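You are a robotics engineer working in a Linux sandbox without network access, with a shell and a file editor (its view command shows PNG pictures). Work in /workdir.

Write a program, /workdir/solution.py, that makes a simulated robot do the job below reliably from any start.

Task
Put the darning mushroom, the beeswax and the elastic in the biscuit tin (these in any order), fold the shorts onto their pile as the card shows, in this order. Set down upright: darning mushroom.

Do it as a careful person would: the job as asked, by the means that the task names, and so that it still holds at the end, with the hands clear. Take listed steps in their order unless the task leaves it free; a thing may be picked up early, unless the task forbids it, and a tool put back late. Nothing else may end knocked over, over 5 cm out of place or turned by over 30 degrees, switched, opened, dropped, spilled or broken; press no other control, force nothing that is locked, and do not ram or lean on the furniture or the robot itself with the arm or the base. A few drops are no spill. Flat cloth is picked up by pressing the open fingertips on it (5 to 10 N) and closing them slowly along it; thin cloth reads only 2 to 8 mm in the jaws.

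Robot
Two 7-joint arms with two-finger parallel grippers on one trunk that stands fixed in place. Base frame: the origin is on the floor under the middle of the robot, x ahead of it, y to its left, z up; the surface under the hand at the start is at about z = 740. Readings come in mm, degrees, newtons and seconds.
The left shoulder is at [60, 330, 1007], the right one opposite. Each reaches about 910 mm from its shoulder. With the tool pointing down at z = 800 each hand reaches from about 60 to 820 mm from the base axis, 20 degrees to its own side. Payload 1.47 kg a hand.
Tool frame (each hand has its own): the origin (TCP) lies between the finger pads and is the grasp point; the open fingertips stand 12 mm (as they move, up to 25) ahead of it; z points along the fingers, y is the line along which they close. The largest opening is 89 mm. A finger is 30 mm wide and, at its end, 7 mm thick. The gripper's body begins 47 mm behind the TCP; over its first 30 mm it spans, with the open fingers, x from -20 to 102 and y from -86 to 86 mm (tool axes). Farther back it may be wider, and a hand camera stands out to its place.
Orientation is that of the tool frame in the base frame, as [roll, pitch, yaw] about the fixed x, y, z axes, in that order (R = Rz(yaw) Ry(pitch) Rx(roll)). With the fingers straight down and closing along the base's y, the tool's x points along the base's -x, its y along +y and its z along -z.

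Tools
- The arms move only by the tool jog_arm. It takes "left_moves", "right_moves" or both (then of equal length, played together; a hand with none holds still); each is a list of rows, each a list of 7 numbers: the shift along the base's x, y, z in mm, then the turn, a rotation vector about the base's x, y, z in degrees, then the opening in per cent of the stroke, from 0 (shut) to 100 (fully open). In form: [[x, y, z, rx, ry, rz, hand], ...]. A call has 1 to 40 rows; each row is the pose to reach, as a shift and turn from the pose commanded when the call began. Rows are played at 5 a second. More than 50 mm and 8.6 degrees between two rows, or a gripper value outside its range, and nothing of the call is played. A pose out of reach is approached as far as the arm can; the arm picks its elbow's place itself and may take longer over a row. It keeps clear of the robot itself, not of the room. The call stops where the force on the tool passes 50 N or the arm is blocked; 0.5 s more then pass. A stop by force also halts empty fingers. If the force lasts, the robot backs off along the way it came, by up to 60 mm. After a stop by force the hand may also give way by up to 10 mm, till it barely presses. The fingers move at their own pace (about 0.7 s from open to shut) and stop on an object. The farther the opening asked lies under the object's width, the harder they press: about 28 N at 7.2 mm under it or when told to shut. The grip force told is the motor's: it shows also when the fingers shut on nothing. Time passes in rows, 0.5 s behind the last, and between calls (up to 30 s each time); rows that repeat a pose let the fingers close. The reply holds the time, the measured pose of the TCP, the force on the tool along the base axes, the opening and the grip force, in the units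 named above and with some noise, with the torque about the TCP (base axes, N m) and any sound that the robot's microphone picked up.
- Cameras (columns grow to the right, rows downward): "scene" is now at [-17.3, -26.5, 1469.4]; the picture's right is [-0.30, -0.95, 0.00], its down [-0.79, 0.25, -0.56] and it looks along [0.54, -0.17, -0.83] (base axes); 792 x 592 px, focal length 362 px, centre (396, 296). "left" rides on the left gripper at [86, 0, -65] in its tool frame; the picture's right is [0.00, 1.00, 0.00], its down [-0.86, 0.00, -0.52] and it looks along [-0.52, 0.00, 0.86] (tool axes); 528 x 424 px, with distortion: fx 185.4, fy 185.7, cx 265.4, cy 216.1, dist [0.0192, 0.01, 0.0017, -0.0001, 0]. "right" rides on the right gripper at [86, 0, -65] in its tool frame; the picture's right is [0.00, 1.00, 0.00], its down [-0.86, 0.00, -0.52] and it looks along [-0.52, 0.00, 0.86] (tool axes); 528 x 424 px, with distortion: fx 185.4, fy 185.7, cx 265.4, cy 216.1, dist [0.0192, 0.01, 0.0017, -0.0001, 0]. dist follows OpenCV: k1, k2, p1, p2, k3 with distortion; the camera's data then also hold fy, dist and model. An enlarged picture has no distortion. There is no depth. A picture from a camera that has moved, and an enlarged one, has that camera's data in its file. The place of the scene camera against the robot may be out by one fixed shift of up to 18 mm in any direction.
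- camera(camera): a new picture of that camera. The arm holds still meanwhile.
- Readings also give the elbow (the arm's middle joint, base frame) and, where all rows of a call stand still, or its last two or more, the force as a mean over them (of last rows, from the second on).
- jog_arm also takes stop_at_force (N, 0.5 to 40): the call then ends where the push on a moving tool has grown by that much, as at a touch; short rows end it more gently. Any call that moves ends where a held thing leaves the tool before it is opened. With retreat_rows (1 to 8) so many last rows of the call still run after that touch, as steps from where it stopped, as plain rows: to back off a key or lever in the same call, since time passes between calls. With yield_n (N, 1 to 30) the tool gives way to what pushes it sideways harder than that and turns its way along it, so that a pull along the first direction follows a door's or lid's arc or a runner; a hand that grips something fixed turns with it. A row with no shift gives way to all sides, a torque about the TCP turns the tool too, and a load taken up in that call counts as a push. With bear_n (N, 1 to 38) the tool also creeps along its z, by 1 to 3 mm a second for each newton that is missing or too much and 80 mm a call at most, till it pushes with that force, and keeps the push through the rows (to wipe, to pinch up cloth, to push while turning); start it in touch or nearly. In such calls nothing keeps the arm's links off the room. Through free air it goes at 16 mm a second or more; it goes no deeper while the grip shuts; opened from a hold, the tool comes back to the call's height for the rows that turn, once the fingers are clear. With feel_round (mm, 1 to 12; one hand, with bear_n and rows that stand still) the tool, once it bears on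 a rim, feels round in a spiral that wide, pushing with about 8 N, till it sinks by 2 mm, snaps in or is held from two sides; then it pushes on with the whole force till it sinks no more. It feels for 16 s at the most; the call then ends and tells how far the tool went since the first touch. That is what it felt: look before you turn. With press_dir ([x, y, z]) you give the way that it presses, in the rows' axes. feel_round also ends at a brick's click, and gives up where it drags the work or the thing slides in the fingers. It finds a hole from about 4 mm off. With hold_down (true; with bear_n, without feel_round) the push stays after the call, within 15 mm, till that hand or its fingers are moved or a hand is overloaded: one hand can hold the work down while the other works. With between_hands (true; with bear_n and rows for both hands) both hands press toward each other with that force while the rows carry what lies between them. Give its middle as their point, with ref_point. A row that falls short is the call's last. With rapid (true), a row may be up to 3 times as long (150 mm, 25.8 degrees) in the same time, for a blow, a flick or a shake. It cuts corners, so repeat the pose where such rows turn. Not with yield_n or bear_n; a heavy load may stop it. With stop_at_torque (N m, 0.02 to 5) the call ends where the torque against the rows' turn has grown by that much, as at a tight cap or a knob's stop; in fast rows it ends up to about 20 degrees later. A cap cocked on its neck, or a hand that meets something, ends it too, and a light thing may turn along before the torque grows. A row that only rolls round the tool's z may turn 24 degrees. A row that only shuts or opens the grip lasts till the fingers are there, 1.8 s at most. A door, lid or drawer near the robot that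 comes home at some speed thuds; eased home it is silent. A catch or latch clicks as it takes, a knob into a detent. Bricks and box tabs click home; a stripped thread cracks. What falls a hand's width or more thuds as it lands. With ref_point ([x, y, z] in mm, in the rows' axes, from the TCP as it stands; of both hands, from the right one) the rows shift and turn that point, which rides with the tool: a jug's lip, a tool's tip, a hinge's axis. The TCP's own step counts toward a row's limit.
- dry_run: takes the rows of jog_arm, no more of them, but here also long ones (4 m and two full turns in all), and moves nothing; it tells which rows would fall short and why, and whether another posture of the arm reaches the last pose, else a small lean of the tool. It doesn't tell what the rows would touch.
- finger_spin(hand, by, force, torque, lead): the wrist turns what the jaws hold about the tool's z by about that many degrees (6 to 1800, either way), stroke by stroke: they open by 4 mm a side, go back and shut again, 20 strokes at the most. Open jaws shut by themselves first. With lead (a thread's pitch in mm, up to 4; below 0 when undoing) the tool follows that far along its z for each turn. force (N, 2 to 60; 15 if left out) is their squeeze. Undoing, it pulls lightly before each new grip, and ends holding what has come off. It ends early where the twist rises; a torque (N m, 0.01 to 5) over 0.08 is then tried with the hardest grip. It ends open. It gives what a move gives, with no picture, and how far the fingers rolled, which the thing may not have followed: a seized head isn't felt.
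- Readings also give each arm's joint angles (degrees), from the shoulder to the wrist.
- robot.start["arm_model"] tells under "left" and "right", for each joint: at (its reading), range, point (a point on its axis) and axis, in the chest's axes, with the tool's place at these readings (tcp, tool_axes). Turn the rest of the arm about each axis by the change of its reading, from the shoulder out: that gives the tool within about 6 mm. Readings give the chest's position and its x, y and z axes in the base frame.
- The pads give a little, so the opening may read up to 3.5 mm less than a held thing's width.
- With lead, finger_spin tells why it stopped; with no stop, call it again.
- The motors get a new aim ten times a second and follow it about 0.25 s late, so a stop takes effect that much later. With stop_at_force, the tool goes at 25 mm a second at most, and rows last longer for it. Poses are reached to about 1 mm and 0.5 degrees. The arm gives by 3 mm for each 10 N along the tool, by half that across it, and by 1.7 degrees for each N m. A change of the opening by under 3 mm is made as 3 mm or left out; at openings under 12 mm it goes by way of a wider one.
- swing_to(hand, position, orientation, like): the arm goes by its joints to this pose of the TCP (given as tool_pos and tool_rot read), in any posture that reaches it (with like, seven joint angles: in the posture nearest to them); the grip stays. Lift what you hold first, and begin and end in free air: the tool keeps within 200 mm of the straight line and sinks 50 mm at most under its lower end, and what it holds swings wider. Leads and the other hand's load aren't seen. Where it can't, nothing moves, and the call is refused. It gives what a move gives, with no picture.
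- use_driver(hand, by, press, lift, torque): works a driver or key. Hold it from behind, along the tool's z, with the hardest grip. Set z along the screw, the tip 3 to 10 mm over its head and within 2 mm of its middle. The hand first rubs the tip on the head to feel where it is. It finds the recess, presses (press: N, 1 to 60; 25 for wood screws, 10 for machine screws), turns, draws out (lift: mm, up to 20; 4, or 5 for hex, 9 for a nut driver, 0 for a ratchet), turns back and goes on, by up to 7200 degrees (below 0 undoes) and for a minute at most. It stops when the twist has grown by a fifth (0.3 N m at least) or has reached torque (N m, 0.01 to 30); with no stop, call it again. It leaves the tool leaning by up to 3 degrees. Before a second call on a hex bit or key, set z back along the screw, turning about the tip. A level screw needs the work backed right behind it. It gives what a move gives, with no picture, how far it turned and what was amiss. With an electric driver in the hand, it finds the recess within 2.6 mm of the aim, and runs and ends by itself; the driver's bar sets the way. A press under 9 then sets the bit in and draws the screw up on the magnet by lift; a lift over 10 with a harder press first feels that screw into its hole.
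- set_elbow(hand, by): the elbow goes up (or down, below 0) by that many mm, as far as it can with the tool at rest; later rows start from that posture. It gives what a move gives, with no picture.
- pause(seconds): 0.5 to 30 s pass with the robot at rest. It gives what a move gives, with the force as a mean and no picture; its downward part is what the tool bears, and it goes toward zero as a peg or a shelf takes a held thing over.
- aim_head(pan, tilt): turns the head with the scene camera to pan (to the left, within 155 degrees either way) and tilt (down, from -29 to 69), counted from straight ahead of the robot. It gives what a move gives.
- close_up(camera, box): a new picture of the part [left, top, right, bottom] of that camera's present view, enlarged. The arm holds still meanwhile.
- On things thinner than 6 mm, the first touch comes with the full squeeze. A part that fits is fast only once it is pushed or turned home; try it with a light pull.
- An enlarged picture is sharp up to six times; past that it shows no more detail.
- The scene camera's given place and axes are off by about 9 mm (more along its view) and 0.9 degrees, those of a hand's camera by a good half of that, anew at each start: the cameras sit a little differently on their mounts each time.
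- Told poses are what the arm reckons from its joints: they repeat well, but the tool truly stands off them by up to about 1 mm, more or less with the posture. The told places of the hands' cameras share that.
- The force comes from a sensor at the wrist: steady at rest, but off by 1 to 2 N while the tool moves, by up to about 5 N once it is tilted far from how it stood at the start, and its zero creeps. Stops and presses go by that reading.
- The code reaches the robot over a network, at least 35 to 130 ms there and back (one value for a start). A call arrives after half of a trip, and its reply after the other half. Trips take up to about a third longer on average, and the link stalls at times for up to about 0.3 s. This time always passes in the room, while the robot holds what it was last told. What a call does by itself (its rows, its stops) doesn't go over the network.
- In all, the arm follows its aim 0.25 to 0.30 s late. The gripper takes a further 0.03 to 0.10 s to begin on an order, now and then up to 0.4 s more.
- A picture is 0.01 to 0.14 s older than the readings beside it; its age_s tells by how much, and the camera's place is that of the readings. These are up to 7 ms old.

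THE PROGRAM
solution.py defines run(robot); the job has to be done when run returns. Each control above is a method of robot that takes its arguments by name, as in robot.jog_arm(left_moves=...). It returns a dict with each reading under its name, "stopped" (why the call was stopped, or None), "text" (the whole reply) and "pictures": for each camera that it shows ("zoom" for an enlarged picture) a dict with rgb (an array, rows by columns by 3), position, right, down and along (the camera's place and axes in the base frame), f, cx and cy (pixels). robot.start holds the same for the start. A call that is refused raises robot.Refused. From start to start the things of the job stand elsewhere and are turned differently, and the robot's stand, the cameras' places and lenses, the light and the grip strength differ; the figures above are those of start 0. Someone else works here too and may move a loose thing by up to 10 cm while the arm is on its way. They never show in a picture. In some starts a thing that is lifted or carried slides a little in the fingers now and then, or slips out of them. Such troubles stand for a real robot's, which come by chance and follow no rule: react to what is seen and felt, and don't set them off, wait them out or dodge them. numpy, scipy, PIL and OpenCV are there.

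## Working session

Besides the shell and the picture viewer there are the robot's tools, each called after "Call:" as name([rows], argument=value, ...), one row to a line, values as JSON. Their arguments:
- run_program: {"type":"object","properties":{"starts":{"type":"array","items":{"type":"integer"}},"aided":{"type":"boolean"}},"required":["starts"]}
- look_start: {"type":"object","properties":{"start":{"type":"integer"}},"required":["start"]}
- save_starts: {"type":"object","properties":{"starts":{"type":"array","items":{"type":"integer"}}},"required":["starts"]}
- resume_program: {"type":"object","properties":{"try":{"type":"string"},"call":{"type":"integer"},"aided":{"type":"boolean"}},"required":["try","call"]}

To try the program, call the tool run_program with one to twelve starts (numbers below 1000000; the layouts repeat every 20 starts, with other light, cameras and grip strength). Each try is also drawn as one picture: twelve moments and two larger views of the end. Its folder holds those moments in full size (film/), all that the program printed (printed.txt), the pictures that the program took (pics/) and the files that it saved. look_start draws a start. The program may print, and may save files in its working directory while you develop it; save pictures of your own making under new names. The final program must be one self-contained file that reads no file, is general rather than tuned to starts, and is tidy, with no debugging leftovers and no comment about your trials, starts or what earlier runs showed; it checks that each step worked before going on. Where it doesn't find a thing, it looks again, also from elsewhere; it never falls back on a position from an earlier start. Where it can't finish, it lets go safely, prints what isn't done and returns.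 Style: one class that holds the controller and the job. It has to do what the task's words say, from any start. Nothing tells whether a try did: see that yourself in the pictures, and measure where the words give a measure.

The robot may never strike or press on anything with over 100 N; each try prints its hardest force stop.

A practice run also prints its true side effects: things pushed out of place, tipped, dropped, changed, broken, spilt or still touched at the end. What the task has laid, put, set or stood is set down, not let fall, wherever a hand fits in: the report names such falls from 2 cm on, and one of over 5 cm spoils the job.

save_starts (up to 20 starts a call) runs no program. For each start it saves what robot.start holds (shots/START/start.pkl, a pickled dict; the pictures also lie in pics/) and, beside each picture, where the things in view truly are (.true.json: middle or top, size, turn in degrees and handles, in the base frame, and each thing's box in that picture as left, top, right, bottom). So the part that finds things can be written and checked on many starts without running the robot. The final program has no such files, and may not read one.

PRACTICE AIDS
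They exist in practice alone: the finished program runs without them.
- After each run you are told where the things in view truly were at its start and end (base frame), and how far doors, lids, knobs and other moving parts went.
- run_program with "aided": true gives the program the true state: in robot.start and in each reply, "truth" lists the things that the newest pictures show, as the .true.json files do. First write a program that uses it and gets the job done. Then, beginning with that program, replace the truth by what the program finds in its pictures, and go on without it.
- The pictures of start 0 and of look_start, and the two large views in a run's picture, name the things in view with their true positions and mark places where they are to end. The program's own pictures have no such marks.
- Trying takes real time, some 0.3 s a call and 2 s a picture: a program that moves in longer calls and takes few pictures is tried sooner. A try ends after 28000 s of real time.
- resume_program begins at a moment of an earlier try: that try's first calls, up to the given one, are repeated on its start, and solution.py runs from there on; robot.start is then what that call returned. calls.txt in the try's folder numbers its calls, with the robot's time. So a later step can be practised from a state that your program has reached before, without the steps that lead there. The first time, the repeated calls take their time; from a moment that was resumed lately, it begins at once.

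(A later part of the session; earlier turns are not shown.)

View /workdir/view/a.png

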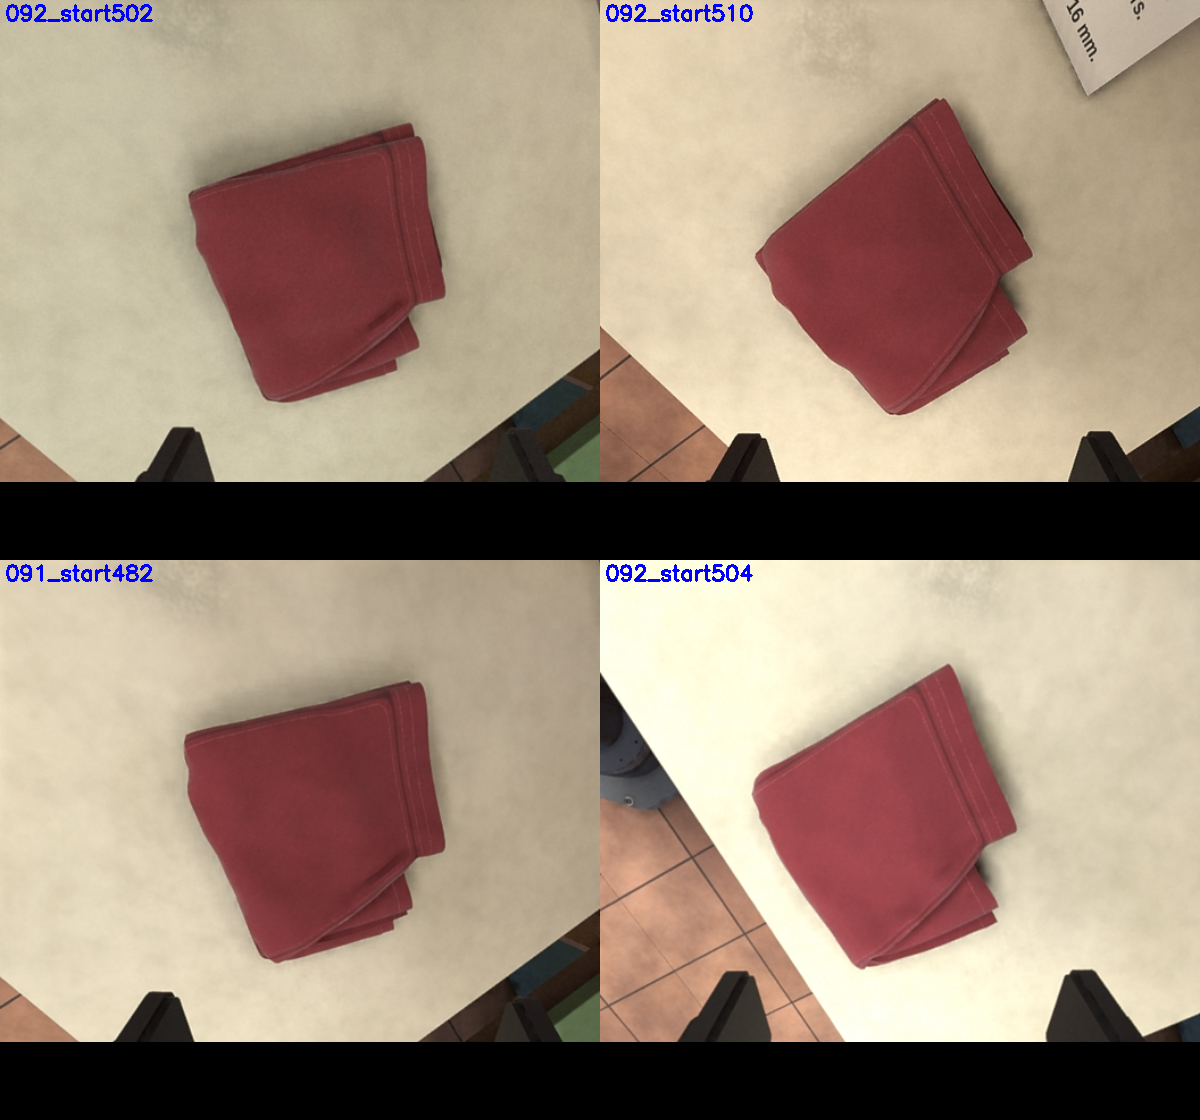

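View /workdir/view/b.png

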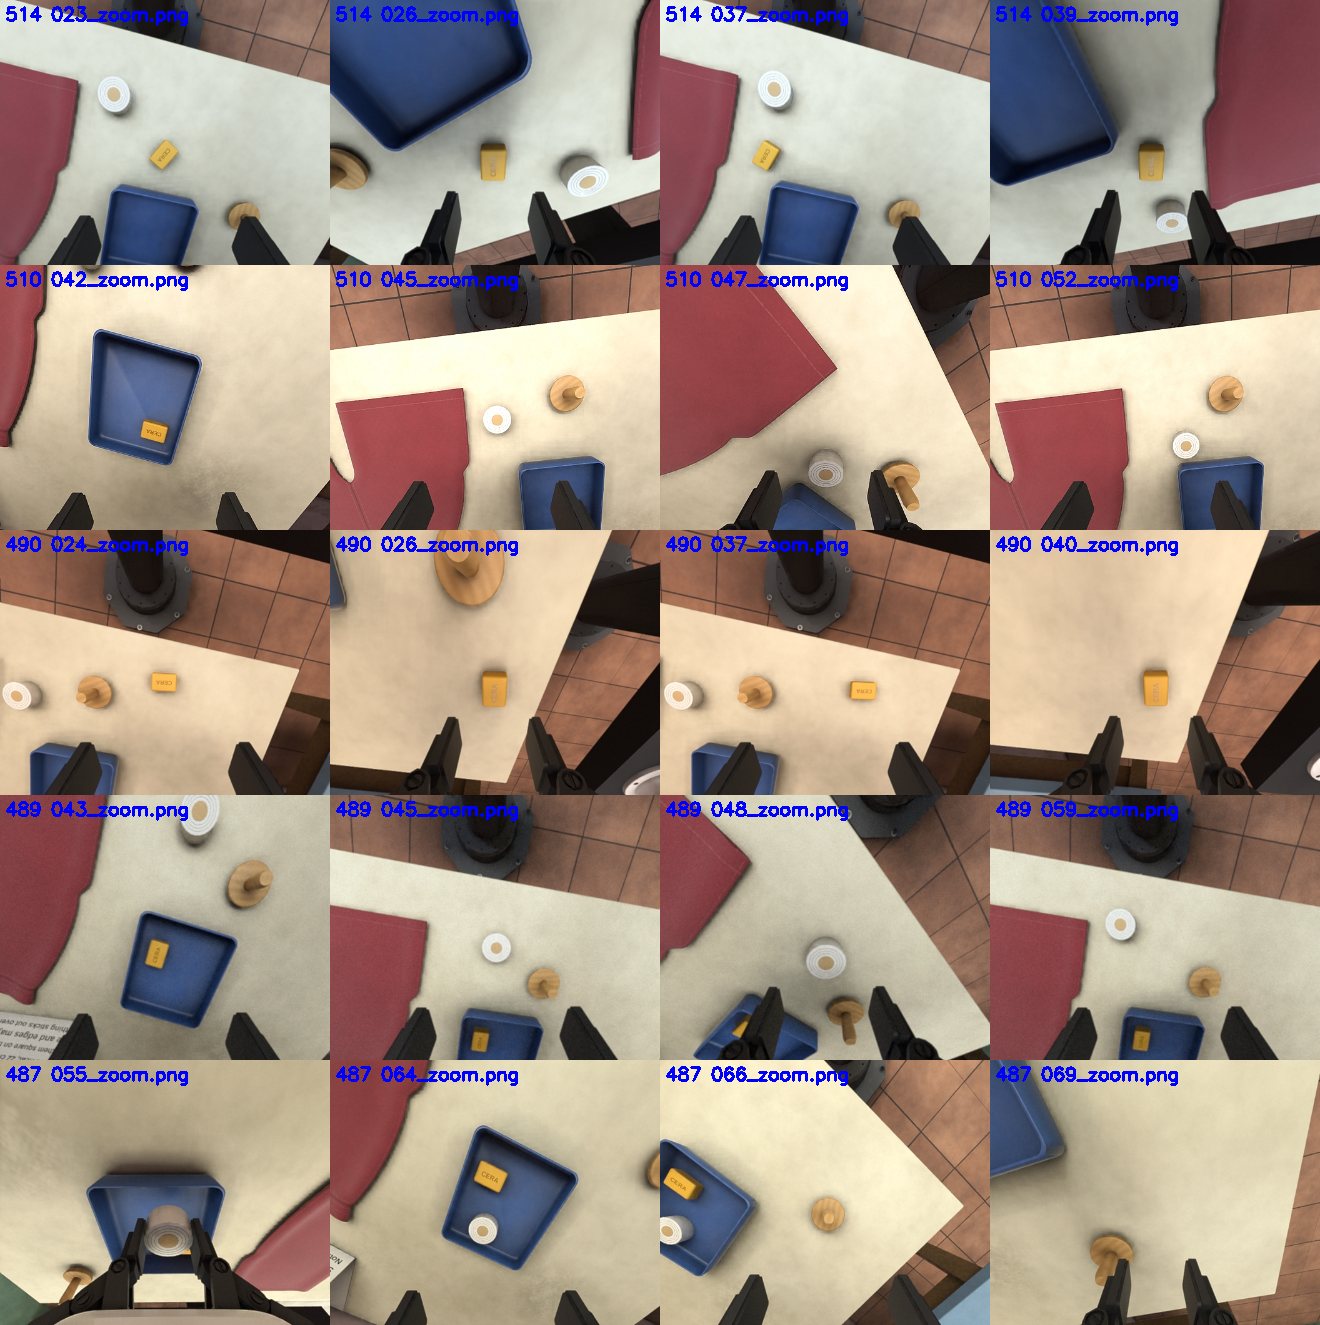

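```bash
cd /workdir && sed -n 19,29p runs/091_start490/calls.txt; echo; sed -n 36,47p runs/091_start489/calls.txt
cat > solution.py <<'E'
def run(robot):
    s = robot.start
    print("opening", s["left_opening"], "grip", s["left_gripper_force"], "tcp", s["left_tool_pos"], "stopped", s["stopped"])
E
```

```text
19 30.6 s close_up
20 33.9 s jog_arm
21 34.0 s close_up
22 34.9 s jog_arm
23 38.5 s jog_arm
24 40.6 s jog_arm
25 42.0 s jog_arm
26 43.0 s jog_arm
27 44.1 s jog_arm
28 45.5 s jog_arm
29 48.3 s swing_to

36 57.2 s close_up
37 59.1 s jog_arm
38 59.2 s close_up
39 60.1 s jog_arm
40 63.7 s jog_arm
41 65.7 s jog_arm
42 67.2 s jog_arm
43 68.2 s jog_arm
44 69.2 s jog_arm
45 70.4 s jog_arm
46 71.9 s swing_to
47 72.0 s close_up
```

Call:
resume_program(try="092_start514", call=24)

```text
start 514: the program ran to its end; ended at 39 s after 0 calls; force stops 0; side effects: none; picture: runs/093_start514/film.png
truly, at the start (base frame, mm): darning mushroom middle [576.0, 313.0, 768.0], turned -131.0 degrees; biscuit tin top [645.0, 155.0, 744.0], turned -90.0 degrees; beeswax middle [502.0, 151.0, 750.0], turned -29.0 degrees; elastic middle [437.0, 67.0, 753.0], turned 105.0 degrees; red shorts middle [609.0, -230.0, 743.0], its own corners (two of the hem, then the upper outer ends) [[428.0, 10.0, 748.0], [428.0, -470.0, 748.0], [792.0, -378.0, 748.0], [791.0, -86.0, 752.0]], the middle of its top edge [792.0, -230.0, 742.0], 100% lying open; biscuit tin middle [645.0, 155.0, 757.0], turned -90.0 degrees
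truly, at the end (base frame, mm): darning mushroom middle [576.0, 313.0, 768.0], turned -131.0 degrees; biscuit tin top [645.0, 155.0, 744.0], turned -90.0 degrees; beeswax middle [530.0, 65.0, 750.0], turned -20.0 degrees; elastic middle [437.0, 67.0, 753.0], turned 105.0 degrees; red shorts middle [609.0, -230.0, 743.0], its own corners (two of the hem, then the upper outer ends) [[428.0, 10.0, 748.0], [428.0, -470.0, 748.0], [792.0, -378.0, 748.0], [791.0, -86.0, 752.0]], the middle of its top edge [792.0, -230.0, 742.0], 100% lying open; biscuit tin middle [645.0, 155.0, 757.0], turned -90.0 degrees; folded red shorts middle [548.0, -638.0, 763.0], turned -92.0 degrees; folded red shorts middle [532.0, -646.0, 747.0], turned -95.0 degrees
opening 0.0 grip 22.1 tcp [503.2, 150.9, 767.8] stopped None
```

Call:
resume_program(try="091_start490", call=24)

```text
start 490: the program ran to its end; ended at 41 s after 0 calls; force stops 0; side effects: none; picture: runs/094_start490/film.png
truly, at the start (base frame, mm): darning mushroom middle [455.0, 72.0, 768.0], turned 166.0 degrees; biscuit tin top [645.0, 55.0, 744.0], turned -90.0 degrees; beeswax middle [415.0, 178.0, 750.0], turned -81.0 degrees; elastic middle [482.0, -42.0, 753.0], turned -82.0 degrees; red shorts middle [609.0, -330.0, 743.0], its own corners (two of the hem, then the upper outer ends) [[428.0, -90.0, 748.0], [428.0, -570.0, 748.0], [792.0, -478.0, 748.0], [791.0, -186.0, 752.0]], the middle of its top edge [792.0, -330.0, 742.0], 100% lying open; biscuit tin middle [645.0, 55.0, 757.0], turned -90.0 degrees
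truly, at the end (base frame, mm): darning mushroom middle [455.0, 72.0, 768.0], turned 166.0 degrees; biscuit tin top [645.0, 55.0, 744.0], turned -90.0 degrees; beeswax middle [416.0, 242.0, 750.0], turned -80.0 degrees; elastic middle [482.0, -42.0, 753.0], turned -82.0 degrees; red shorts middle [609.0, -330.0, 743.0], its own corners (two of the hem, then the upper outer ends) [[428.0, -90.0, 748.0], [428.0, -570.0, 748.0], [792.0, -478.0, 748.0], [791.0, -186.0, 752.0]], the middle of its top edge [792.0, -330.0, 742.0], 100% lying open; biscuit tin middle [645.0, 55.0, 757.0], turned -90.0 degrees; folded red shorts middle [624.0, -723.0, 763.0], turned -88.0 degrees; folded red shorts middle [610.0, -737.0, 747.0], turned -91.0 degrees
opening 0.0 grip 22.7 tcp [415.1, 177.3, 768.1] stopped None
```

Call:
resume_program(try="091_start489", call=41)

```text
start 489: the program ran to its end; ended at 66 s after 0 calls; force stops 0; side effects: none; picture: runs/095_start489/film.png
truly, at the start (base frame, mm): darning mushroom middle [548.0, 212.0, 768.0], turned 148.0 degrees; biscuit tin top [695.0, 155.0, 744.0], turned -90.0 degrees; beeswax middle [496.0, 59.0, 750.0], turned -169.0 degrees; elastic middle [500.0, 123.0, 753.0], turned -38.0 degrees; red shorts middle [659.0, -230.0, 743.0], its own corners (two of the hem, then the upper outer ends) [[478.0, 10.0, 748.0], [478.0, -470.0, 748.0], [842.0, -378.0, 748.0], [841.0, -86.0, 752.0]], the middle of its top edge [842.0, -230.0, 742.0], 100% lying open; biscuit tin middle [695.0, 155.0, 757.0], turned -90.0 degrees
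truly, at the end (base frame, mm): darning mushroom middle [548.0, 212.0, 768.0], turned 148.0 degrees; biscuit tin top [695.0, 155.0, 744.0], turned -90.0 degrees; beeswax middle [672.0, 121.0, 754.0], turned 180.0 degrees; elastic middle [477.0, 64.0, 753.0], turned -43.0 degrees; red shorts middle [659.0, -230.0, 743.0], its own corners (two of the hem, then the upper outer ends) [[478.0, 10.0, 748.0], [478.0, -470.0, 748.0], [842.0, -378.0, 748.0], [841.0, -86.0, 752.0]], the middle of its top edge [842.0, -230.0, 742.0], 100% lying open; biscuit tin middle [695.0, 155.0, 757.0], turned -90.0 degrees; folded red shorts middle [684.0, -640.0, 763.0], turned -86.0 degrees
opening 0.0 grip 21.5 tcp [502.0, 120.3, 769.4] stopped None
```

```bash
cd /workdir && cp dev/final_091.py solution.py && md5sum solution.py runs/092_start510/solution.py && python3 -m py_compile solution.py && echo restored
```

```text
7aac189b5dfea27f8b063917b9546092  solution.py
7aac189b5dfea27f8b063917b9546092  runs/092_start510/solution.py
restored
```

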